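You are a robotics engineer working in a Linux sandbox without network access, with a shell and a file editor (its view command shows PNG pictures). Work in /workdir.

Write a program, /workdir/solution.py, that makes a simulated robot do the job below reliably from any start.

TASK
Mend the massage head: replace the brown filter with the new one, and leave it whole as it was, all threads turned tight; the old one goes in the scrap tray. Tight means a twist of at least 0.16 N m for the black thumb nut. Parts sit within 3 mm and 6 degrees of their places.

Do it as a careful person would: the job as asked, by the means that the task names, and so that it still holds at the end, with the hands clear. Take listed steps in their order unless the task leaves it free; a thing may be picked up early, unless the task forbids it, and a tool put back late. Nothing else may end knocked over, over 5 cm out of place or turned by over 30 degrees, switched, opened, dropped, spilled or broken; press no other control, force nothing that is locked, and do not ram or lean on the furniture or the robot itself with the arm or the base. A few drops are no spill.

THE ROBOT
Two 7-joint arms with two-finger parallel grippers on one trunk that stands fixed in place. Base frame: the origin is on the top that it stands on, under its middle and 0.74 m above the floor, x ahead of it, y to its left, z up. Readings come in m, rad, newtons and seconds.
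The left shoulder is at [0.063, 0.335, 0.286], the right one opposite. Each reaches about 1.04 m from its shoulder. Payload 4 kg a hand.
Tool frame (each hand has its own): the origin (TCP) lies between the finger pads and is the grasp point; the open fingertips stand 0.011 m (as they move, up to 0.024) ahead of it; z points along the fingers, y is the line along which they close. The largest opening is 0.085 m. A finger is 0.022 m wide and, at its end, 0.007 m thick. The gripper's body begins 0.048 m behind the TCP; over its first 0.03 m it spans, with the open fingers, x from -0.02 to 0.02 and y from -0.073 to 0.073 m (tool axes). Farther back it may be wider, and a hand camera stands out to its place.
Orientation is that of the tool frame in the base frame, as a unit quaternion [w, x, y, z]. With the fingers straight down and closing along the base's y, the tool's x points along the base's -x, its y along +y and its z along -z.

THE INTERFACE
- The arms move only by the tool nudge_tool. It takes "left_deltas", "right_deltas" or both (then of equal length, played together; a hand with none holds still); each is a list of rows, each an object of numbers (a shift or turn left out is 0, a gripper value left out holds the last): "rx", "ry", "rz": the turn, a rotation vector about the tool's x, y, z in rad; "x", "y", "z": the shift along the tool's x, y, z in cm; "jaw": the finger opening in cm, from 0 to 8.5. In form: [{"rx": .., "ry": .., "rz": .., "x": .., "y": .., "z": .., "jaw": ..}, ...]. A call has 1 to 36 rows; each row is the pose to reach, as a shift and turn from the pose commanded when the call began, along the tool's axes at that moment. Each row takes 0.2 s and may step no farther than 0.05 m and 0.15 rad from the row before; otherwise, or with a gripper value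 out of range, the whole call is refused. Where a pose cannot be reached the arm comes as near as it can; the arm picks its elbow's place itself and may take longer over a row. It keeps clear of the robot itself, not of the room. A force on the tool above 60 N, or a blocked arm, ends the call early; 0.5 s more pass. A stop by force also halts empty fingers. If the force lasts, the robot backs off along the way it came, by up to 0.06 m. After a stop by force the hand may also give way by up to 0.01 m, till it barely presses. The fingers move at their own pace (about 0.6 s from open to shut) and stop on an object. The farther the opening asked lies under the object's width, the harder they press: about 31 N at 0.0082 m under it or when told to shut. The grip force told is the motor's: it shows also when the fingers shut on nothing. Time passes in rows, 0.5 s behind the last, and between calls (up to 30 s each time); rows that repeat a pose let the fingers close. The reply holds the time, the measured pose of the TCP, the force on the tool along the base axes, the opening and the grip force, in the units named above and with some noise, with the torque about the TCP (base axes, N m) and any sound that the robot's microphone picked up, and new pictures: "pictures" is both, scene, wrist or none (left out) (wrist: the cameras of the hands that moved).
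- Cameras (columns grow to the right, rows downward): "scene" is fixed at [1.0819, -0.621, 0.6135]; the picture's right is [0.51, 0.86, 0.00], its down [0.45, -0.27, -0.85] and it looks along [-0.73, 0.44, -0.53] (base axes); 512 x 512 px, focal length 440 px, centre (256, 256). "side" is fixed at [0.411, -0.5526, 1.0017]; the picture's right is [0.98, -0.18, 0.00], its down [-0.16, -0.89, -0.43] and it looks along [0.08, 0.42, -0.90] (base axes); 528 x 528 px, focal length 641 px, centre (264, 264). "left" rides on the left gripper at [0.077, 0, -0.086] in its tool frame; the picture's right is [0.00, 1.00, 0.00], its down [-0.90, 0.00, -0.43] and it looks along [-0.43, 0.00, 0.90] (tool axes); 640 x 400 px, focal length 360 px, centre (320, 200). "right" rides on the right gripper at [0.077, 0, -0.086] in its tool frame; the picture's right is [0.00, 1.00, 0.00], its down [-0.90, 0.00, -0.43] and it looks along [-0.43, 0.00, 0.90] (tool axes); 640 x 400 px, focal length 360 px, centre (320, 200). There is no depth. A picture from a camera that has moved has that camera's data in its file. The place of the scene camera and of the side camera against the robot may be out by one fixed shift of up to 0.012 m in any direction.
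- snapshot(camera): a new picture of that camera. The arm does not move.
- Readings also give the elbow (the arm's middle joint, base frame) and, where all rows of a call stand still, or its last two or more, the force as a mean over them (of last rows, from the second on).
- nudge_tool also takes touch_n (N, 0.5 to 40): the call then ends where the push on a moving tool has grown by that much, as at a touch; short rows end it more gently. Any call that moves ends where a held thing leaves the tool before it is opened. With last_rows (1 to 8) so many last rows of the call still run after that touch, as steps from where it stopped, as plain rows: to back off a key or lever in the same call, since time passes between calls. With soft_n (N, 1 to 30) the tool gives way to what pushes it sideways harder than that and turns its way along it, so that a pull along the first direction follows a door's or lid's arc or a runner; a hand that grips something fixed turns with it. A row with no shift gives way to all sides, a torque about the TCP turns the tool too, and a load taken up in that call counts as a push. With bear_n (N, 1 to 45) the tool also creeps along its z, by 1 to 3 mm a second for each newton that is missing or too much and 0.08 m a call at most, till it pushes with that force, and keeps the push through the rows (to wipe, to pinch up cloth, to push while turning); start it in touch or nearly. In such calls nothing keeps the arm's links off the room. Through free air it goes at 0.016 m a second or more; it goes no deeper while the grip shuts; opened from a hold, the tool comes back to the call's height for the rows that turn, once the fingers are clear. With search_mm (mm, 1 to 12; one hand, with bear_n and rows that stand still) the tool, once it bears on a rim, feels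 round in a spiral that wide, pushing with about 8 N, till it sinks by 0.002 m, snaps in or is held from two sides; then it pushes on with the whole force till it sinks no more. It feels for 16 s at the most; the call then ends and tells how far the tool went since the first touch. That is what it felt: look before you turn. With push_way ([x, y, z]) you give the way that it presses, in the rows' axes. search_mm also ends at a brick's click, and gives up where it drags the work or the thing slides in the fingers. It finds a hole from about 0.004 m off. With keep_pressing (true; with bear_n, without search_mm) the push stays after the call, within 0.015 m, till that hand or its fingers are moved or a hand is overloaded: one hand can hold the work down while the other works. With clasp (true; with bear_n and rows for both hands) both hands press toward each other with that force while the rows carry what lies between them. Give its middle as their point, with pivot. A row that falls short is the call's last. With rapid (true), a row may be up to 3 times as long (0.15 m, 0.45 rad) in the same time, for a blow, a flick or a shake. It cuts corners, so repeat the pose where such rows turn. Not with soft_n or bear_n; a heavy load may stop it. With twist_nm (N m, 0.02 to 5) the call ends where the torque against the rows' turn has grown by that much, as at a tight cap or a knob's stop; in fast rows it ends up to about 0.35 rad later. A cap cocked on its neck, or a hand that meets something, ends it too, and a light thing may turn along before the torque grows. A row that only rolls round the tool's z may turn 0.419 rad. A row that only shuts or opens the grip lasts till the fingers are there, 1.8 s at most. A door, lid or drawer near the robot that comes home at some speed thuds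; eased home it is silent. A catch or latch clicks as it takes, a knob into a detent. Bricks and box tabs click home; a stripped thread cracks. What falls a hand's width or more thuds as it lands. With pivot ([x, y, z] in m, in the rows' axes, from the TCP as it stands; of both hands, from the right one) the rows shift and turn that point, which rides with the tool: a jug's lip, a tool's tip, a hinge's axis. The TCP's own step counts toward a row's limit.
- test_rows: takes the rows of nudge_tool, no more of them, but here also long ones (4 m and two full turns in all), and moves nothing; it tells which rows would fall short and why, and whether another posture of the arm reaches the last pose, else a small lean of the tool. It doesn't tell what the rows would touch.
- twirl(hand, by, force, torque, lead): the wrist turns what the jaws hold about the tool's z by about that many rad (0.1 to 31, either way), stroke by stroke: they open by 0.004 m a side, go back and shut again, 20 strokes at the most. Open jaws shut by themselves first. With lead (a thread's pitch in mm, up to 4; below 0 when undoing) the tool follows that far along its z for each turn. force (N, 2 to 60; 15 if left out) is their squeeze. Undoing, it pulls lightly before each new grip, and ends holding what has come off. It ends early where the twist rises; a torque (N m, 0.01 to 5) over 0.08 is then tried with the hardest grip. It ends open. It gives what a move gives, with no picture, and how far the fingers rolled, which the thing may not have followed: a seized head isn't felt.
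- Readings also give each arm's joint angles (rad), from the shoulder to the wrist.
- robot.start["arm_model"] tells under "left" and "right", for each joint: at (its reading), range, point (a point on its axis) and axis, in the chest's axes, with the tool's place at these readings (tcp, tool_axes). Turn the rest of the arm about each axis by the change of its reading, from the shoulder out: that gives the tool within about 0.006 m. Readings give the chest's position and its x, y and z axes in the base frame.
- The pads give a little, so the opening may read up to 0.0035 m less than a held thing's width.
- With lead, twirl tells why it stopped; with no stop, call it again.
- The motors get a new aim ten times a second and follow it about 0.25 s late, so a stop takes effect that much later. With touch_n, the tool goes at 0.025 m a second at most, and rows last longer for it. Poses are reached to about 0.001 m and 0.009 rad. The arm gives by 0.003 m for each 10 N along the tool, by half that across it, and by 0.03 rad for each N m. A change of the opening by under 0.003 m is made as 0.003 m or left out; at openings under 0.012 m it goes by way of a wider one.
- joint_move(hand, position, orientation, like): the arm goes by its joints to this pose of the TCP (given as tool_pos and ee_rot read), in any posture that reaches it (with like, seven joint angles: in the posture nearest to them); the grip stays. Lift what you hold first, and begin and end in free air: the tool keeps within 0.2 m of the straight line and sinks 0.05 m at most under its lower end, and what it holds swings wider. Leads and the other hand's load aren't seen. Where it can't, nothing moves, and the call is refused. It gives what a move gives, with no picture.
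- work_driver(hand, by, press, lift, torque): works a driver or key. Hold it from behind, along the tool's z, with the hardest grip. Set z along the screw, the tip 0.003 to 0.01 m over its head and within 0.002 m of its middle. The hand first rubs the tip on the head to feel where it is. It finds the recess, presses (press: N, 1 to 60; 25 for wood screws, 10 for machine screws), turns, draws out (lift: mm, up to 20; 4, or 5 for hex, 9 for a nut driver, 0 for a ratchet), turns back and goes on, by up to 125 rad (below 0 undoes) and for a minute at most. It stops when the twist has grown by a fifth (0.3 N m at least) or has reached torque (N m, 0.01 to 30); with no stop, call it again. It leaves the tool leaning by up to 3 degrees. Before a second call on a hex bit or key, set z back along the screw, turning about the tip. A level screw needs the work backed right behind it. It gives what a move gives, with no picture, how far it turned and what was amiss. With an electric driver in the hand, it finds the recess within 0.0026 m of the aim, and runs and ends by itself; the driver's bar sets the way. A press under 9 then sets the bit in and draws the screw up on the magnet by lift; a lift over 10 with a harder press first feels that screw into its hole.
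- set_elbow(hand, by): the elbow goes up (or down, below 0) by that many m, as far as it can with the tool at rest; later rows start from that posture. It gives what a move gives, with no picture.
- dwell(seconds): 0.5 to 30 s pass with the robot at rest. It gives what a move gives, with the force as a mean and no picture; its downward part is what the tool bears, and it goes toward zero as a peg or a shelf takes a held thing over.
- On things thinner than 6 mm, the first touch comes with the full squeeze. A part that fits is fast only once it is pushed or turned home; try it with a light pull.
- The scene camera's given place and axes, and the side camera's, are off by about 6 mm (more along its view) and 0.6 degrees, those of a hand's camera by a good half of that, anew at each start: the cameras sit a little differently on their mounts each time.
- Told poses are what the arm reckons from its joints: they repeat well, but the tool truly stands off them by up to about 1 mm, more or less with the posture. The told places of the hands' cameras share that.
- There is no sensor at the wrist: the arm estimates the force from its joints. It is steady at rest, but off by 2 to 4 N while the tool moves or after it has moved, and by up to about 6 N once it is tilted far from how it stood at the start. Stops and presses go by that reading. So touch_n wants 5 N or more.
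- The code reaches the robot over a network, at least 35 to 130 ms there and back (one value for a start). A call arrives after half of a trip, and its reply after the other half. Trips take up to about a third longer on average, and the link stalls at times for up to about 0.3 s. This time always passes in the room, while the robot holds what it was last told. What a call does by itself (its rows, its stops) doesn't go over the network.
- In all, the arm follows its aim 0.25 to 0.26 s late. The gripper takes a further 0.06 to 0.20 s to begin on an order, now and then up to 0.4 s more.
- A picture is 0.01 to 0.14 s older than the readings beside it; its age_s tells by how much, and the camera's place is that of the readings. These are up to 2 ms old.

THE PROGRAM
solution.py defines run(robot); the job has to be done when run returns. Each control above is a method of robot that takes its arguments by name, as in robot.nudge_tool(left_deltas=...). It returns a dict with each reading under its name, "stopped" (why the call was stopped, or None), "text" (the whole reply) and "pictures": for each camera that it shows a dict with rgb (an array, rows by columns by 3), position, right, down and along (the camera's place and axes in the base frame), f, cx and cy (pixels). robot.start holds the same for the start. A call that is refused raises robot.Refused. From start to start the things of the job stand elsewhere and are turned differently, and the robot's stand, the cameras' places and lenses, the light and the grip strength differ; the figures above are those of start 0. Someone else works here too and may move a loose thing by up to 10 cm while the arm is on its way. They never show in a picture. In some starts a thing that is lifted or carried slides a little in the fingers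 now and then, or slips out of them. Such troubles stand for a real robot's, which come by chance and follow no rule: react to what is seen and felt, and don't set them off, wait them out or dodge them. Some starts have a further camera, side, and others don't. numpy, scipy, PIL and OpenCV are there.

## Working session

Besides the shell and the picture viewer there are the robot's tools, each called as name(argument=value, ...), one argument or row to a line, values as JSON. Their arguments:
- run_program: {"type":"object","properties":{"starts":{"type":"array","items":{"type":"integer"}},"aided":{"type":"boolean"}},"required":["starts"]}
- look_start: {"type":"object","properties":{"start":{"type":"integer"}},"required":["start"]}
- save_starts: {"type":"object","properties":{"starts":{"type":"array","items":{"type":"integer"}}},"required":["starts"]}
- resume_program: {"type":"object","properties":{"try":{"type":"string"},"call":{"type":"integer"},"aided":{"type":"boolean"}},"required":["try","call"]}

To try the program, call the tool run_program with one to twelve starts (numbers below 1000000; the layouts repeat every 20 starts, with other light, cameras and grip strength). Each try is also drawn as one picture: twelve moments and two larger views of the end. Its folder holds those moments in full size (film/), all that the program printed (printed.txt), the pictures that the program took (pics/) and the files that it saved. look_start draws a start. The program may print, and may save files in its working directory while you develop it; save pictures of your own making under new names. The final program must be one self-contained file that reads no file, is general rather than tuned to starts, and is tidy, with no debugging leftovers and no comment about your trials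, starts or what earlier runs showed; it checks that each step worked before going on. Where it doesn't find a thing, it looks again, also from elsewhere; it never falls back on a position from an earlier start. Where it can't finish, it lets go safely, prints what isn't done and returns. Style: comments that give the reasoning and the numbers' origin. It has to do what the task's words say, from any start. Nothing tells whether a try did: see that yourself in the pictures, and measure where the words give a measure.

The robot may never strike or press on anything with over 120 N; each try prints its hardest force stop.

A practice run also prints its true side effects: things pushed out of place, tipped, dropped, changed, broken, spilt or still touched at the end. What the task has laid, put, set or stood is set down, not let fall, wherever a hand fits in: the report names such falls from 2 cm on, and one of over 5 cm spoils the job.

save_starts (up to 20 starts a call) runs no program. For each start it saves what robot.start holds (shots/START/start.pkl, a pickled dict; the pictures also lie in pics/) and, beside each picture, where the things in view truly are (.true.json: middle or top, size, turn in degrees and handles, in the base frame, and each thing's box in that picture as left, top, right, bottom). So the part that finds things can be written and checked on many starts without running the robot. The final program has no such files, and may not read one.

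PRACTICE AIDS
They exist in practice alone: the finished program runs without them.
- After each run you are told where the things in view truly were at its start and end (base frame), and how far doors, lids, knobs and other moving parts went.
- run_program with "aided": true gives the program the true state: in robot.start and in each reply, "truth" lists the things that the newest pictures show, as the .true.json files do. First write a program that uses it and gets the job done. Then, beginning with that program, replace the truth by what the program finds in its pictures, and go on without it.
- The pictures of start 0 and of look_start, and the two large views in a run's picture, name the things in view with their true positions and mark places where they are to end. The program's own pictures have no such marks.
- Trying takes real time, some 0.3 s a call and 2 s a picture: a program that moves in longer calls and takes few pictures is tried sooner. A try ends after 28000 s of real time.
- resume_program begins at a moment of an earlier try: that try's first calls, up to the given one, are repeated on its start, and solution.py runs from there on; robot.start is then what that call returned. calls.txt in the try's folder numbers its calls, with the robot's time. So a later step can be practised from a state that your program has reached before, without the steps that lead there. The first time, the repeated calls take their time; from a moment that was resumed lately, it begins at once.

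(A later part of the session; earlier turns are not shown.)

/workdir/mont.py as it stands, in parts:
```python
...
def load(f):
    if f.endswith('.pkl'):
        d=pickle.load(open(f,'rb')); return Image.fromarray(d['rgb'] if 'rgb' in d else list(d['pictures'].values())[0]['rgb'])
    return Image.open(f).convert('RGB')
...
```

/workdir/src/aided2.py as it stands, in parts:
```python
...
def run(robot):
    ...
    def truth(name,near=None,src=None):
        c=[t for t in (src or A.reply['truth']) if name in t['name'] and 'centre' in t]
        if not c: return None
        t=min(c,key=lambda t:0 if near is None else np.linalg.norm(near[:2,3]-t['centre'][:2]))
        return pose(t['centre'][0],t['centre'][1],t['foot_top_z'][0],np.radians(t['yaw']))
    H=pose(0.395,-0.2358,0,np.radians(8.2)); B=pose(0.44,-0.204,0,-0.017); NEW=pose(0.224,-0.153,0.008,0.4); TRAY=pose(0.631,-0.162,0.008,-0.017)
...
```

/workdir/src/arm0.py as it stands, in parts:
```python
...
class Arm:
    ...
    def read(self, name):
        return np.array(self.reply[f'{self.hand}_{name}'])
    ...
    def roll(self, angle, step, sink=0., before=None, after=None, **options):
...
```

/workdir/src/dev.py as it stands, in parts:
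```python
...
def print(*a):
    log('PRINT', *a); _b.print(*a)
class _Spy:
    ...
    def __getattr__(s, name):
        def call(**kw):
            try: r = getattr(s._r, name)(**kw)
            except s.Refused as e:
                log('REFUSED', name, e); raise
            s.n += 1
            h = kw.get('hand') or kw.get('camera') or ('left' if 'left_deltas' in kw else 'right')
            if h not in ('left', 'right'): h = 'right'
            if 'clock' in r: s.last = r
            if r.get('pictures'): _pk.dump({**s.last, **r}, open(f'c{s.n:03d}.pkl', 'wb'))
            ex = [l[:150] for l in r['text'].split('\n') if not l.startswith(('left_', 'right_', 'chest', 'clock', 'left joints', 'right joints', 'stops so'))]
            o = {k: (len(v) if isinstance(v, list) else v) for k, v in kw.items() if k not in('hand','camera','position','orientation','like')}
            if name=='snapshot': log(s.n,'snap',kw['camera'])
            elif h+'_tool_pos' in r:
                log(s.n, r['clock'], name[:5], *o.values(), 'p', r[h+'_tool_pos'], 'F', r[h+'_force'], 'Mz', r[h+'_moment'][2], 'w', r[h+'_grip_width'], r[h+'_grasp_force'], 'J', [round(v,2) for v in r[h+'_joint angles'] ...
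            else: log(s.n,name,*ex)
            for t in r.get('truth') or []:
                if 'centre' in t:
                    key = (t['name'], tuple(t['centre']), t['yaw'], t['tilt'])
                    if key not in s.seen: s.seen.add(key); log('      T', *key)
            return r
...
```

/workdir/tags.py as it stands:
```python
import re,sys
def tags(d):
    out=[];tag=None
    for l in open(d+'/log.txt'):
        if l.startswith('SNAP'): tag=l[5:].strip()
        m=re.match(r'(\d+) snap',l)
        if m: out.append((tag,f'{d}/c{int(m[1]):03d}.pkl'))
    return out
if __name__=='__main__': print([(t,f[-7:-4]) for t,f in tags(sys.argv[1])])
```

View /workdir/tmp/a.png

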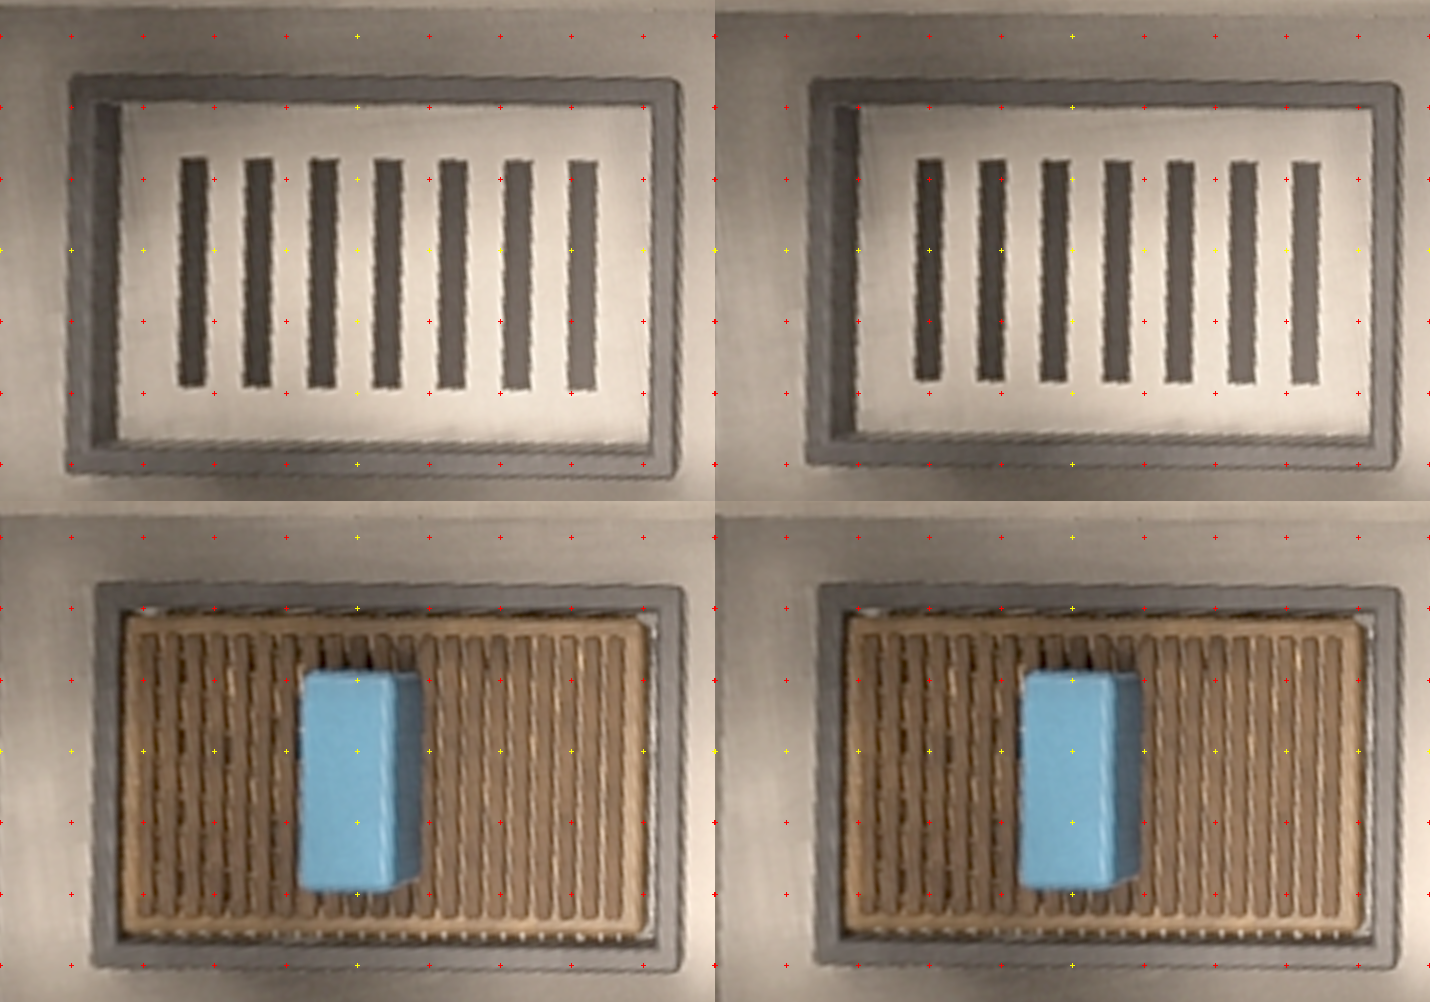

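```bash
cd /workdir && cat > tmp/r.py <<'E'
import json,glob,numpy as np,pickle
for s in range(20):
    th={}
    for f in glob.glob(f'shots/{s}/**/*.true.json',recursive=True):
        d=json.load(open(f)); d=d if isinstance(d,list) else d.get('things',d)
        for t in d:
            if 'centre' in t: th[t['name']]=t
    if not th: print(s,'none'); continue
    st=pickle.load(open(f'shots/{s}/start.pkl','rb'))
    ft={h:np.array(st['arm_model'][h]['point'][0][:2])+st['chest position'][:2] for h in('left','right')}
    o=f'{s:2d}'
    for n in('service board','grey sealing frame','scrap tray','new filter'):
        t=th.get(n)
        if t is None: o+=' | ?'; continue
        c=np.array(t['centre'][:2]); o+=f" | {c[0]:.2f},{c[1]:+.2f} y{t['yaw']:4.0f} L{np.linalg.norm(c-ft['left']):.2f} R{np.linalg.norm(c-ft['right']):.2f}"
    print(o,th['new filter']['tilt'] if 'new filter' in th else '', 'leaf',th.get('service leaflet',{}).get('centre'),list(st['pictures']).count('side'), st['left_tool_pos'],st['right_tool_pos'])
E
python3 tmp/r.py
```

```text
 0 | 0.44,-0.20 y  -1 L0.66 R0.40 | 0.40,-0.24 y   8 L0.66 R0.35 | 0.63,-0.16 y  -1 L0.75 R0.60 | 0.22,-0.15 y  23 L0.51 R0.24 0 leaf [0.445, 0.284, 0.133] 1 [0.4564, -0.0556, 0.3628] [0.4575, -0.5974, 0.3017]
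 1 | 0.46,-0.20 y   0 L0.67 R0.42 | 0.47,-0.23 y   8 L0.70 R0.43 | 0.65,-0.16 y   0 L0.76 R0.61 | 0.26,-0.24 y  69 L0.60 R0.22 0 leaf [0.459, 0.264, 0.133] 1 [0.4568, -0.0499, 0.3693] [0.3922, -0.4574, 0.3631]
 2 | 0.41,-0.21 y  -2 L0.64 R0.37 | 0.40,-0.23 y   9 L0.66 R0.36 | 0.61,-0.17 y  -2 L0.74 R0.57 | 0.14,-0.17 y  12 L0.51 R0.18 9 leaf [0.526, 0.271, 0.133] 1 [0.4589, -0.0233, 0.3703] [0.4631, -0.5935, 0.2656]
 3 | 0.53,-0.22 y  -4 L0.72 R0.49 | 0.56,-0.25 y -13 L0.77 R0.51 | 0.73,-0.18 y  -4 L0.84 R0.68 | 0.32,-0.21 y  79 L0.60 R0.28 0 leaf [0.5, 0.253, 0.133] 1 [0.5422, 0.0332, 0.2932] [0.4333, -0.4819, 0.2767]
 4 | 0.24,-0.10 y  90 L0.47 R0.29 | 0.27,-0.10 y  83 L0.48 R0.31 | 0.20,+0.09 y  90 L0.28 R0.44 | 0.17,-0.34 y  90 L0.68 R0.11 0 leaf None 1 [0.4476, 0.107, 0.2809] [0.5193, -0.4374, 0.2735]
 5 | 0.27,-0.10 y  93 L0.48 R0.31 | 0.28,-0.10 y  85 L0.48 R0.32 | 0.21,+0.08 y  93 L0.29 R0.44 | 0.31,-0.28 y  16 L0.66 R0.25 0 leaf None 1 [0.5356, 0.0924, 0.2704] [0.4295, -0.3328, 0.3036]
 6 | 0.40,-0.19 y   0 L0.62 R0.37 | 0.39,-0.22 y  11 L0.64 R0.35 | 0.59,-0.14 y   0 L0.71 R0.56 | 0.14,-0.12 y 168 L0.46 R0.22 0 leaf [0.506, 0.256, 0.133] 1 [0.5406, -0.0586, 0.2944] [0.4314, -0.517, 0.3167]
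 7 | 0.26,-0.12 y  87 L0.49 R0.29 | 0.29,-0.16 y  85 L0.54 R0.29 | 0.22,+0.08 y  87 L0.30 R0.44 | 0.27,-0.34 y  17 L0.71 R0.21 0 leaf None 1 [0.4587, 0.0339, 0.3703] [0.4114, -0.4732, 0.2763]
 8 | 0.26,-0.10 y  87 L0.48 R0.30 | 0.28,-0.09 y  92 L0.48 R0.33 | 0.23,+0.09 y  87 L0.29 R0.45 | 0.29,-0.29 y  22 L0.66 R0.24 0 leaf None 1 [0.3651, 0.0911, 0.3679] [0.5187, -0.4179, 0.3121]
 9 | 0.26,-0.14 y  89 L0.52 R0.28 | 0.30,-0.12 y  85 L0.51 R0.32 | 0.22,+0.05 y  89 L0.33 R0.41 | 0.27,-0.26 y-124 L0.63 R0.22 0 leaf None 1 [0.542, 0.0371, 0.307] [0.5266, -0.3584, 0.2834]
10 | 0.40,-0.23 y  -2 L0.65 R0.36 | 0.42,-0.23 y   3 L0.67 R0.38 | 0.59,-0.19 y  -2 L0.74 R0.55 | 0.28,-0.18 y  32 L0.56 R0.26 0 leaf [0.44, 0.292, 0.133] 1 [0.4599, -0.0076, 0.3703] [0.4538, -0.4886, 0.3653]
11 | 0.42,-0.21 y   2 L0.65 R0.38 | 0.38,-0.25 y   2 L0.66 R0.33 | 0.61,-0.16 y   2 L0.73 R0.57 | 0.16,-0.20 y  86 L0.53 R0.17 0 leaf [0.504, 0.264, 0.133] 1 [0.4577, -0.0416, 0.3704] [0.3526, -0.5186, 0.368]
12 | 0.44,-0.24 y  -3 L0.69 R0.39 | 0.42,-0.25 y -11 L0.68 R0.37 | 0.63,-0.21 y  -3 L0.78 R0.59 | 0.20,-0.17 y -76 L0.52 R0.21 0 leaf [0.495, 0.283, 0.133] 1 [0.4597, -0.0004, 0.3698] [0.4557, -0.517, 0.3404]
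13 | 0.40,+0.14 y  37 L0.39 R0.58 | 0.39,+0.13 y  38 L0.39 R0.57 | 0.53,+0.29 y  37 L0.47 R0.78 | 0.28,-0.01 y -70 L0.40 R0.39 0 leaf None 1 [0.4241, 0.3404, 0.2916] [0.376, 0.0001, 0.2896]
14 | 0.26,-0.12 y  89 L0.50 R0.28 | 0.28,-0.10 y  79 L0.49 R0.32 | 0.22,+0.07 y  89 L0.31 R0.43 | 0.24,-0.29 y 125 L0.64 R0.18 0 leaf None 1 [0.4489, 0.0988, 0.2974] [0.3864, -0.2498, 0.3639]
15 | 0.26,-0.15 y  90 L0.52 R0.27 | 0.28,-0.15 y  95 L0.53 R0.28 | 0.22,+0.04 y  90 L0.33 R0.40 | 0.25,-0.30 y -25 L0.66 R0.20 0 leaf None 1 [0.4594, 0.0187, 0.3698] [0.4191, -0.4669, 0.3448]
16 | 0.53,-0.23 y   4 L0.73 R0.48 | 0.51,-0.25 y  -9 L0.73 R0.46 | ? | 0.36,-0.23 y -52 L0.63 R0.32 0 leaf [0.529, 0.268, 0.133] 1 [0.4592, 0.0086, 0.3704] [0.4247, -0.4612, 0.3646]
17 none
18 | 0.57,-0.20 y  -1 L0.74 R0.52 | 0.58,-0.23 y  -6 L0.76 R0.53 | 0.76,-0.16 y  -1 L0.85 R0.72 | 0.34,-0.15 y -24 L0.56 R0.33 0 leaf [0.491, 0.285, 0.133] 1 [0.542, 0.0422, 0.3105] [0.4592, -0.3507, 0.2853]
19 | 0.52,-0.22 y  -6 L0.72 R0.47 | 0.47,-0.24 y  -2 L0.70 R0.42 | ? | 0.31,-0.22 y -93 L0.60 R0.27 0 leaf [0.444, 0.272, 0.133] 1 [0.4587, 0.0302, 0.371] [0.4532, -0.4872, 0.2763]
```

```bash
cd /workdir && grep -h -i -A3 "test_rows\|test_" runs/0*/log.txt | head -20 | cut -c1-400; grep -h -i "short\|reach" runs/0*/printed.txt | head -10 | cut -c1-500; python3 - <<'E'
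import pickle,numpy as np
from PIL import Image
W=Image.new('RGB',(320*5,200*8))
k=0
for s in range(20):
    if s==17: continue
    st=pickle.load(open(f'shots/{s}/start.pkl','rb'))
    for h in('left','right'):
        W.paste(Image.fromarray(st['pictures'][h]['rgb']).resize((320,200)),(k%5*320,k//5*200)); k+=1
W.save('tmp/a.png')
E
```

```text
right hand out of reach, approached as far as the arm can: row 3 (row 3: joint 6, 7 at its end (1 is at the shoulder); short by 0.007 m and 0.122 rad)
   >> ['right hand out of reach, approached as far as the arm can: row 10 (row 10: joint 6, 7 at its end (1 is at the shoulder); short by 0.0 m and 0.122 rad)', "right joints allow a turn about the tool's z of: [6.283, 0.0]", 'stops so far: 1, the hardest at 65 N']
```

View /workdir/tmp/a.png

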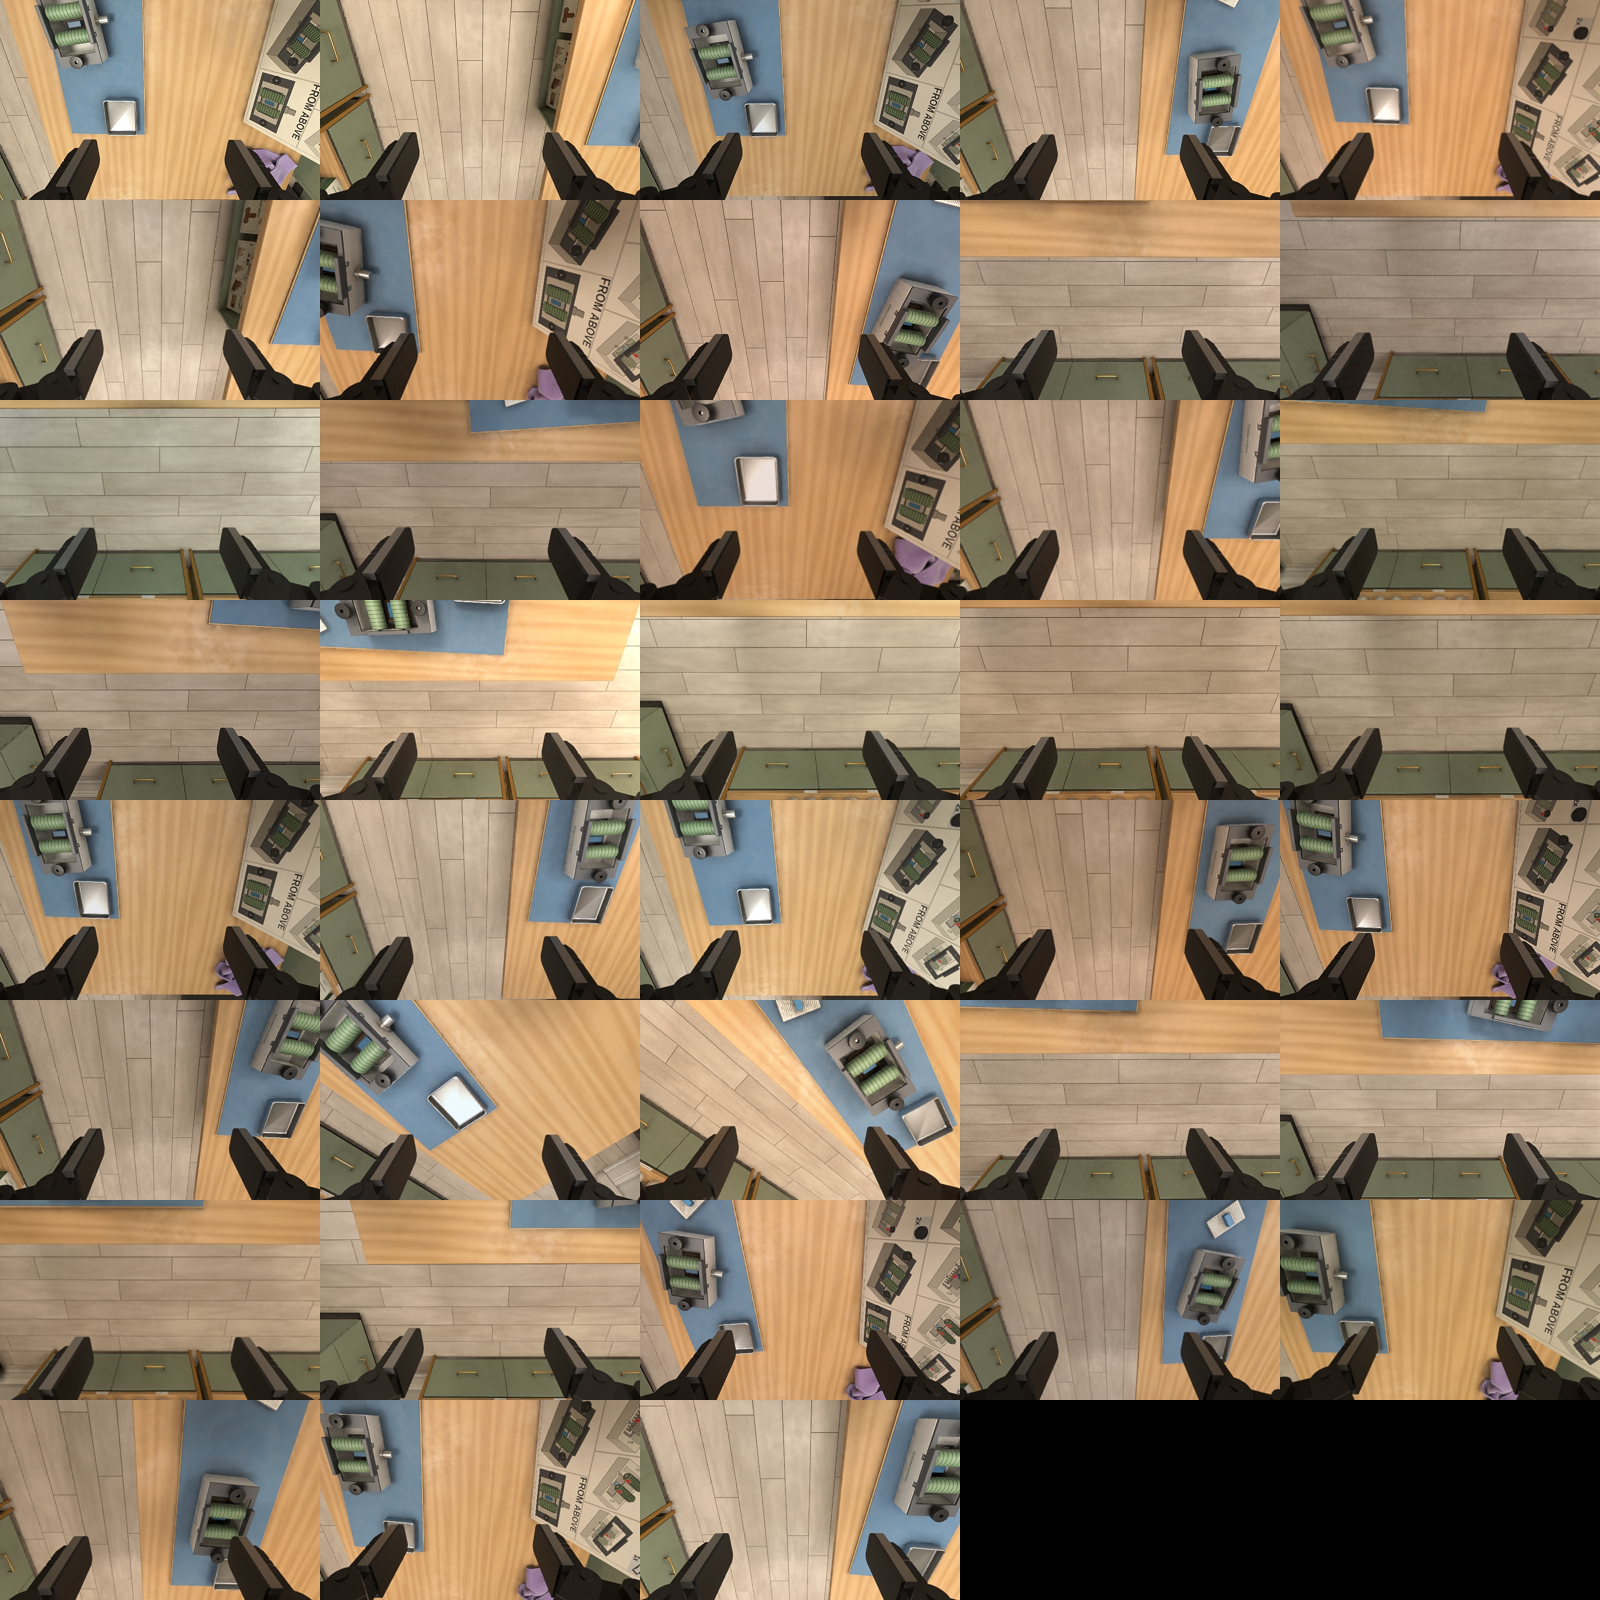

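```bash
cd /workdir && cat > src/10_geometry.py <<'E'
import cv2
import numpy as np
from scipy.optimize import least_squares
from scipy.spatial.transform import Rotation

PI = np.pi
MM = 0.001
inv = np.linalg.inv
norm = np.linalg.norm


# ---------------------------------------------------------------------------------------------
# Poses: 4 x 4 matrices in the base frame, in metres.

def pose(x=0., y=0., z=0., yaw=0.):
    T = np.eye(4)
    T[:2, :2] = [[np.cos(yaw), -np.sin(yaw)], [np.sin(yaw), np.cos(yaw)]]
    T[:3, 3] = x, y, z
    return T


def turn(x=0., y=0., z=0.):
    T = np.eye(4)
    T[:3, :3] = Rotation.from_rotvec([x, y, z]).as_matrix()
    return T


def wrap(angle, period=2 * PI):
    return (angle + period / 2) % period - period / 2


def yaw_of(T):
    """The heading of the x axis, taken from y so that a lean about y leaves it alone."""
    up = np.sign(T[2, 2])
    return np.arctan2(-up * T[0, 1], up * T[1, 1])


def rotvec_of(T):
    return Rotation.from_matrix(T[:3, :3]).as_rotvec()


def raised(T, by):
    return pose(z=by) @ T


def at_height(T, z):
    return raised(T, z - T[2, 3])


def apart(A, B):
    """The distance of two poses as seen from above."""
    return norm(A[:2, 3] - B[:2, 3])


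def carried(T, points):
    return points @ T[:3, :3].T + T[:3, 3]


DOWN = turn(x=PI)           # fingers straight down, the camera on the side of the heading

E
cat > src/20_shapes.py <<'E'

# ---------------------------------------------------------------------------------------------
# The parts as boxes and rods. Sizes are given in mm, as measured in rectified pictures.

SPACING = 2 * MM            # between sample points on an edge: about 5 px in a close view


class Box:
    def __init__(self, length, width, bottom, top, x=0, y=0, cut=False):
        self.place = pose(x * MM, y * MM, (bottom + top) / 2 * MM)
        self.half = np.array([length, width, top - bottom]) / 2 * MM
        self.cut = cut

    def holds(self, points):
        return (np.abs(points - self.place[:3, 3]) < self.half).all(-1)

    def creases(self):
        """Rows of: a point on an edge, its tangent, the normals of the two faces."""
        for k in range(3):
            along, a, b = np.roll(np.eye(3), -k, 0)
            count = int(2 * self.half[k] / SPACING)
            for u, v in ((a, b), (a, -b), (-a, b), (-a, -b)):
                for i in range(count):
                    yield self.half * (u + v + along * ((2 * i + 1) / count - 1)), along, u, v

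    def limbs(self, eye):
        return ()


class Rod:
    """A cylinder from `start` to `end` along z or, if level, along y at that height."""

    def __init__(self, diameter, start, end, x=0, level=None, cut=False):
        middle = (start + end) / 2 * MM
        self.place = (pose(x * MM, 0, middle) if level is None
                      else pose(x * MM, middle, level * MM) @ turn(x=PI / 2))
        self.radius, self.half, self.cut = diameter / 2 * MM, (end - start) / 2 * MM, cut

    def holds(self, points):
        x, y, z = np.moveaxis(carried(inv(self.place), points), -1, 0)
        return (np.abs(z) < self.half) & (x * x + y * y < self.radius ** 2)

    def _radial(self, angle):
        return self.place[:3, :2] @ [np.cos(angle), np.sin(angle)]

    def creases(self):
        axis, middle = self.place[:3, 2:].T
        for angle in np.arange(0, 2 * PI, 0.7 * SPACING / self.radius):
            out = self._radial(angle)
            for end in (axis, -axis):
                yield middle + self.radius * out + self.half * end, np.cross(axis, out), out, end

    def limbs(self, eye):
        """Like creases, for the two lines along which the mantle turns away from the eye."""
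        axis, middle = self.place[:3, 2:].T
        x, y, _ = carried(inv(self.place), eye)
        if self.cut or np.hypot(x, y) <= self.radius:
            return
        for side in (1, -1):
            out = self._radial(np.arctan2(y, x) + side * np.arccos(self.radius / np.hypot(x, y)))
            for s in np.arange(SPACING / 2 - self.half, self.half, 0.7 * SPACING):
                yield middle + self.radius * out + s * axis, axis, out, out


class Shape:
    """Solids added or cut away in their order."""

    def __init__(self, *solids):
        self.solids = solids
        rows = np.array([row for solid in solids for row in solid.creases()])
        # Of four probes round a true edge one or three lie in the material; two mean a flat face.
        probes = [self.holds(rows[:, 0] + 0.2 * MM * (a * rows[:, 2] + b * rows[:, 3]))
                  for a in (1, -1) for b in (1, -1)]
        self.creases = rows[np.sum(probes, 0) % 2 == 1]
        self.low, self.high = self.creases[:, 0].min(0), self.creases[:, 0].max(0)

    def holds(self, points):
        inside = np.zeros(points.shape[:-1], bool)
        for solid in self.solids:
            inside[solid.holds(points)] = not solid.cut
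        return inside

    def hides(self, rays):
        """Which rays (rows of points) pass through the material."""
        near = ((rays > self.low) & (rays < self.high)).all(-1)
        near[near] = self.holds(rays[near])
        return near.any(-1)

    def edges(self, eye):
        limbs = np.reshape([row for solid in self.solids for row in solid.limbs(eye)], (-1, 4, 3))
        rows = np.concatenate([self.creases, limbs])
        return rows[:, 0], rows[:, 1]


# Each origin lies in the middle of the underside, the roller's on its axle.
BOARD = Shape(Box(520, 220, 0, 8))
HOUSING = Shape(
    Box(164, 90, 0, 52), Box(116, 74, 8, 53, cut=True),
    *(Box(9, 92, 43.5, 53, x=x, cut=True) for x in (-24, 24)),      # slots for the axles
    Box(81, 53, 8, 15), Box(75, 47, 8, 16, cut=True),               # rim round the filter
    *(Rod(6, 52, 70, x=x) for x in (-70, 70)),                      # studs
    Rod(22, 45, 51, level=22), Rod(16, 51, 71, level=22))           # spout
STUD = Shape(Rod(6, 0, 13))
FRAME = Shape(
    Box(164, 90, 0, 5), Box(116, 74, -1, 6, cut=True),
    *(Box(80, 8, 5, 18, y=y) for y in (-41, 41)),                   # rails
    *(Rod(9, -1, 6, x=x, cut=True) for x in (-70, 70)))
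NUT = Shape(Rod(16, 0, 6), Rod(26.4, 6, 20), Rod(7, -1, 21, cut=True))
ROLLER = Shape(Rod(28, -35, 35, level=0), Rod(6, -44.5, 44.5, level=0))
FILTER = Shape(Box(72, 44, 0, 8), Box(12, 28, 8, 22))
TRAY = Shape(Box(110, 85, 0, 22), Box(102, 77, 4, 23, cut=True))

E
cat > src/30_vision.py <<'E'

# ---------------------------------------------------------------------------------------------
# Pictures, and fitting the shapes to their edges.

TIP = 23.5 * MM             # the fingertips ahead of the TCP at openings up to 4 cm
FAINT = 0.02                # gradient of the faintest edge that counts, ten times the grain's
RAY = np.r_[0.7, 1.5, np.arange(2.5, 110, 2.5)] * MM    # steps thinner than the thinnest wall


class View:
    """A picture with its camera's pose; `mount` corrects the pose that the robot tells."""

    def __init__(self, picture, mount=np.eye(4)):
        self.rgb = np.asarray(picture['rgb'], np.float32)
        self.f = picture['f']
        self.centre = np.array([picture['cx'], picture['cy']]) - 0.5
        self.told = pose(*picture['position'])
        axes = np.transpose([picture[name] for name in ('right', 'down', 'along')])
        self.told[:3, :3] = Rotation.from_matrix(axes).as_matrix()
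        self.camera = self.told @ mount
        self.clear = np.pad(np.ones(np.subtract(self.rgb.shape[:2], 8), np.float32), 4)
        # The square root gives edges on the black nuts as much weight as those on bright metal.
        self.tone = cv2.GaussianBlur(np.sqrt(self.rgb / 255), (0, 0), 0.7)
        gy, gx = np.gradient(self.tone, axis=(0, 1))
        xx, yy, xy = (gx * gx).sum(2), (gy * gy).sum(2), (gx * gy).sum(2)
        # Cosine and sine of twice the gradient's direction, fading out where there is no edge.
        self.grain = np.dstack([xx - yy, 2 * xy]) / (xx + yy + FAINT ** 2)[..., None]

    def mask_fingers(self, tool, opening):
        """Blanks out each finger: its pad, and the links that spread to the gripper's body."""
        inner = opening / 2 - MM
        pad = [(0.0125, y, z) for y in (inner, inner + 0.011) for z in (TIP + MM, -0.02)]
        links = [(0.014, inner + 0.004, 0.006), (0.014, inner + 0.014, 0.006),
                 (0.021, inner + 0.004, -0.05), (0.021, inner + 0.018, -0.018),
                 (0.021, 0.075, -0.045)]
        for side in (1, -1):
            for corners in (pad, links):
                points = np.array([(s * x, side * y, z) for x, y, z in corners for s in (1, -1)])
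                outline = self.project(carried(tool, points)).astype(np.int32)
                cv2.fillConvexPoly(self.clear, cv2.convexHull(outline), 0)

    def project(self, points, camera=None):
        local = carried(inv(self.camera if camera is None else camera), points)
        return self.centre + self.f * local[..., :2] / np.maximum(local[..., 2:], 0.01)

    def edges(self, bodies, others):
        """The points on the bodies' edges that this view can see, and their normals in it."""
        eye = self.camera[:3, 3]
        found = [(T, *shape.edges(carried(inv(T), eye))) for shape, T in bodies]
        points = np.concatenate([carried(T, p) for T, p, _ in found])
        tangents = np.concatenate([t @ T[:3, :3].T for T, _, t in found])
        toward = (eye - points) / norm(eye - points, axis=1, keepdims=True)
        # An edge that points at the eye shrinks to a dot and has no direction.
        seen = (sample(self.clear, self.project(points)) > 0.99) & (
            np.abs((toward * tangents).sum(1)) < 0.94)
        for shape, T in [*bodies, *others]:
            rays = points[seen, None] + toward[seen, None] * RAY[:, None]
            seen[seen] = ~shape.hides(carried(inv(T), rays))
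        points, tangents = points[seen], tangents[seen]
        du, dv = (self.project(points + 0.1 * MM * tangents) - self.project(points)).T
        return points, np.c_[-dv, du] / np.hypot(du, dv)[:, None]

    def match(self, pixels, normals, reach):
        """How far along each normal the likeliest edge lies (px); NaN where there is none."""
        steps = np.arange(-reach - 1, reach + 1.1, 0.5)
        line = pixels[:, None] + normals[:, None] * steps[:, None]
        aside = normals[:, None, ::-1] * [1, -1]
        profile = np.mean([sample(self.tone, line + k * aside) for k in (-1.5, 0, 1.5)], 0)
        slope = norm(profile[:, 2:] - profile[:, :-2], axis=2)
        before, here, after = slope[:, :-2], slope[:, 1:-1], slope[:, 2:]
        peak = (here > before) & (here >= after) & (here > FAINT)
        where = steps[2:-2] + 0.25 * (after - before) / np.maximum(2 * here - before - after, 1e-6)
        best = np.argmax(peak * np.sqrt(here) * np.exp(-(steps[2:-2] / reach) ** 2), 1)
        return np.where(peak.any(1), where[np.arange(len(best)), best], np.nan)


def sample(image, pixels):
    grid = pixels.astype(np.float32).reshape(len(pixels), -1, 2)
    values = cv2.remap(image, grid, None, cv2.INTER_LINEAR)
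    return values.reshape(pixels.shape[:-1] + image.shape[2:])


def moved(motion, bodies):
    return [(shape, motion @ T) for shape, T in bodies]


def twist(p):
    return pose(*p[:3]) @ turn(*p[3:])


def sweep(view, bodies, others, about, spans):
    """Tries a grid of motions and returns the one that lays the most edges along the picture's.

    `spans` bounds three shifts and three turns along the axes of the pose `about`. The grid is
    so fine that an edge moves about 2 px from one try to the next.
    """
    step = 2 * norm(view.camera[:3, 3] - about[:3, 3]) / view.f
    lever = max(norm(T[:3, 3] - about[:3, 3]) + 0.7 * norm(shape.high) for shape, T in bodies)
    ticks = [size * np.arange(-round(span / size), round(span / size) + 1)
             for span, size in zip(spans, [step] * 3 + [1.5 * step / lever] * 3)]
    shifts, turns = (np.stack(np.meshgrid(*t), -1).reshape(-1, 3) for t in (ticks[:3], ticks[3:]))
    shifts = shifts @ about[:3, :3].T
    best, best_score = np.eye(4), 0
    for angles in turns:
        motion = about @ turn(*angles) @ inv(about)
        points, normals = view.edges(moved(motion, bodies), others)
        if len(points) < 10:
            continue
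        thin = slice(None, None, len(points) // 300 + 1)
        nx, ny = normals[thin].T
        grain = sample(view.grain, view.project(points[thin] + shifts[:, None]))
        scores = (grain * np.c_[nx * nx - ny * ny, 2 * nx * ny]).sum((1, 2)) / (len(nx) + 10)
        if scores.max() > best_score:
            best, best_score = pose(*shifts[scores.argmax()]) @ motion, scores.max()
    return best


def refine(views, bodies, others, about, spans, mount_spans=np.zeros(6)):
    """Draws the bodies' edges onto the nearest ones in the views by least squares.

    Returns the bodies' motion, the share of their edges that then lie within 1 px of one in
    the pictures, and a correction of the camera's mount if `mount_spans` sets that free.
    """
    scale = np.r_[spans, mount_spans]
    free = np.flatnonzero(scale)

    def unpack(x):
        p = np.zeros(12)
        p[free] = x * scale[free]
        return about @ twist(p[:6]) @ inv(about), twist(p[6:])

    def pixels(x):
        motion, mount = unpack(x)
        return [view.project(carried(motion, points), view.camera @ mount)
                for view, points, _ in seen]

    def across(x):
        return np.concatenate([(at * normals).sum(1) for at, (*_, normals) in zip(pixels(x), seen)])

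    def misses(x, reach):
        return np.concatenate([view.match(at, normals, reach)
                               for at, (view, _, normals) in zip(pixels(x), seen)])

    seen = [(view, *view.edges(bodies, others)) for view in views]
    seen = [entry for entry in seen if len(entry[1]) >= 10]
    if not seen:
        return np.eye(4), 0., np.eye(4)
    x = np.zeros(len(free))
    for reach in (12, 8, 5, 3, 2) if np.any(mount_spans) else (3, 2, 2):
        goal = across(x) + misses(x, reach)
        x = least_squares(lambda x: np.r_[np.nan_to_num(across(x) - goal), 0.5 * x], x,
                          loss='cauchy', f_scale=reach / 4, max_nfev=15).x
    motion, mount = unpack(x)
    return motion, np.mean(np.abs(misses(x, 2)) < 1), mount

E
cat > vt.py <<'E'
"""dev: load the source modules, helpers for overlays"""
import glob,pickle,sys,time
from PIL import Image
for _f in sorted(glob.glob('/workdir/src/[1-9]0_*.py')): exec(compile(open(_f).read(),_f,'exec'))
from tags import tags
np.set_printoptions(precision=4,suppress=True,linewidth=200)
def L(f): return pickle.load(open(f,'rb'))
def toolof(d,h):
    T=pose(*d[h+'_tool_pos']); T[:3,:3]=Rotation.from_quat(np.roll(d[h+'_ee_rot'],-1)).as_matrix(); return T
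def V(f,mount=np.eye(4)):
    d=L(f); h=[k for k in d['pictures'] if k in('left','right')][0]
    v=View(d['pictures'][h],mount); v.tool=toolof(d,h); v.mask_fingers(v.tool,d[h+'_grip_width']); v.d=d; return v
def TR(d,name,near=None):
    c=[t for t in d['truth'] if name in t['name'] and 'centre' in t]
    if not c: return None
    t=min(c,key=lambda t:0 if near is None else norm(near[:3,3]-t['centre']))
    T=pose(t['centre'][0],t['centre'][1],t['centre'][2] if 'roller' in name else t['foot_top_z'][0],np.radians(t['yaw']))
    return T@pose(y=-0.013) if 'massage' in name else T
def overlay(v,bodies,others=(),k=2,crop=None,mask=True):
    im=(255*(v.rgb/255)**0.75)
    if mask: im[...,2]+=50*(v.clear<0.5)
    im=cv2.resize(im.clip(0,255).astype(np.uint8),None,fx=k,fy=k,interpolation=cv2.INTER_CUBIC)
    if bodies:
        p,n=v.edges(bodies,others)
        if len(p):
            uv=v.project(p); m=v.match(uv,n,2)
            for u,mm in zip(uv,m): cv2.circle(im,tuple(int(round(16*((c+.5)*k-.5))) for c in u),18,(0,255,0) if abs(mm)<1 else (255,0,0),-1,cv2.LINE_AA,4)
    if crop is not None:
        c=v.project(crop[0][:3,3]); r=crop[1]; x0=int(np.clip(c[0]-r,0,640-2*r)); y0=int(np.clip(c[1]-r,0,400-2*r)); im=im[y0*k:(y0+2*r)*k,x0*k:(x0+2*r)*k]
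    return im
def grid(ims,cols,out='tmp/a.png'):
    w=max(i.shape[1] for i in ims);h=max(i.shape[0] for i in ims)
    W=Image.new('RGB',(w*cols,h*((len(ims)+cols-1)//cols)))
    for k,i in enumerate(ims): W.paste(Image.fromarray(i),(k%cols*w,k//cols*h))
    W.save(out)
def whole(H,n=7):
    return [(HOUSING,H),(FILTER,H@pose(z=.008)),(ROLLER,H@pose(.024,0,.0465)),(ROLLER,H@pose(-.024,0,.0465)),(FRAME,H@pose(z=.052)),(NUT,H@pose(.07,0,.057)),(NUT,H@pose(-.07,0,.057))][:n]
def P(T): return np.r_[T[:3,3]*1000,np.degrees(rotvec_of(T))].round(2)
E
cat > tmp/t.py <<'E'
from vt import *
ims=[]
for R in('runs/012_start20/','runs/012_start27/'):
    vs=[V(R+f'c{i:03d}.pkl') for i in(9,11,13)]
    H=at_height(TR(vs[0].d,'frame'),0.008); t=time.time()
    M,s,m=refine(vs,whole(H),[],H,[.005,.005,0,0,0,.05],[.003]*3+[.006]*3); H=M@H
    print(P(H),s,P(m),time.time()-t)
    vs=[V(R+f'c{i:03d}.pkl',m) for i in(9,11,13)]
    for v in vs:
        M,s,_=refine([v],whole(H),[],H,[.005,.005,.005,0,0,.05]); print('  ',P(M@H),s)
    pickle.dump((H,m),open(R+'cal.pk','wb'))
    ims+=[overlay(v,whole(H))[:,250:1050] for v in vs[1:]]
grid(ims,2)
E
PYTHONPATH=. python3 tmp/t.py
```

```text
Traceback (most recent call last):
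  File "/workdir/tmp/t.py", line 1, in <module>
    from vt import *
  File "/workdir/vt.py", line 4, in <module>
    for _f in sorted(glob.glob('/workdir/src/[1-9]0_*.py')): exec(compile(open(_f).read(),_f,'exec'))
                                                             ~~~~^^^^^^^^^^^^^^^^^^^^^^^^^^^^^^^^^^^^
  File "/workdir/src/10_geometry.py", line 1, in <module>
    import cv2
ModuleNotFoundError: No module named 'cv2'
```

View /workdir/tmp/a.png

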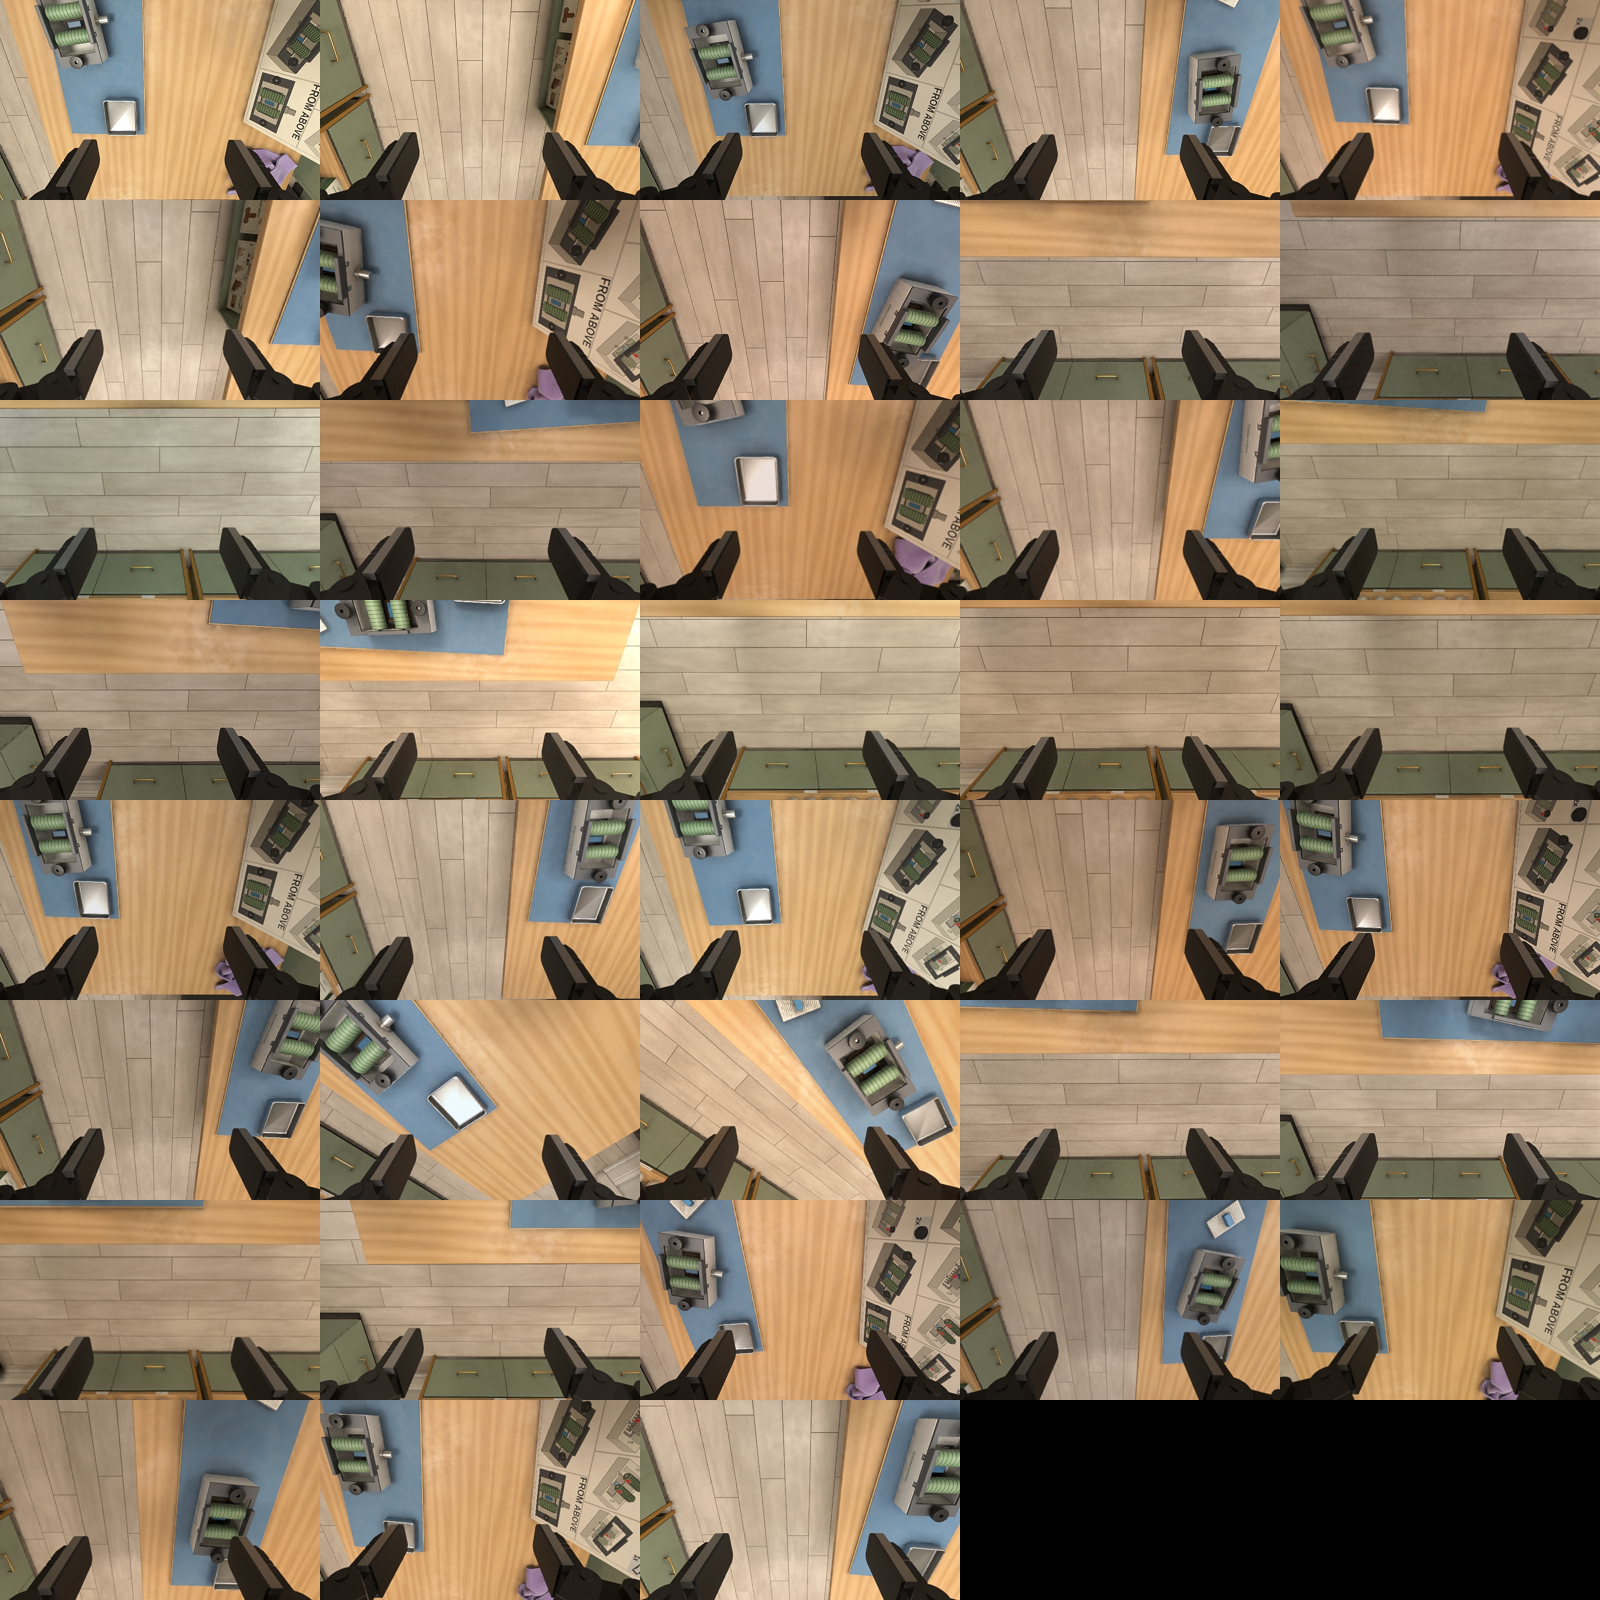

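```bash
cd /workdir && echo $PYTHONPATH && printf '#!/bin/sh\nPYTHONPATH=$PYTHONPATH:/workdir OMP_NUM_THREADS=1 OPENBLAS_NUM_THREADS=1 exec python3 "$@"\n' > py && chmod +x py && rm tmp/a.png && ./py tmp/t.py
```

```text
[ 394.74 -235.97    8.      0.      0.      7.97] 0.7177131189382338 [-3.42  3.75  2.32 -0.02 -0.24 -0.01] 0.19830060005187988
   [ 394.75 -236.      7.95    0.      0.      7.96] 0.6970172684458399
   [ 394.68 -236.01    7.83    0.      0.      7.86] 0.7495934959349594
   [ 394.73 -235.96    8.07    0.      0.      7.98] 0.679324894514768
[ 290.13 -159.86    8.      0.      0.     84.35] 0.6600209863588667 [ 0.32 -0.78 -2.25  0.1   0.13  1.01] 0.18473076820373535
   [ 290.16 -159.86    7.84    0.      0.     84.43] 0.6444780635400907
   [ 289.82 -159.51    7.1     0.      0.     84.13] 0.7219662058371735
   [ 290.25 -159.87    8.33    0.      0.     84.29] 0.6717428087986463
```

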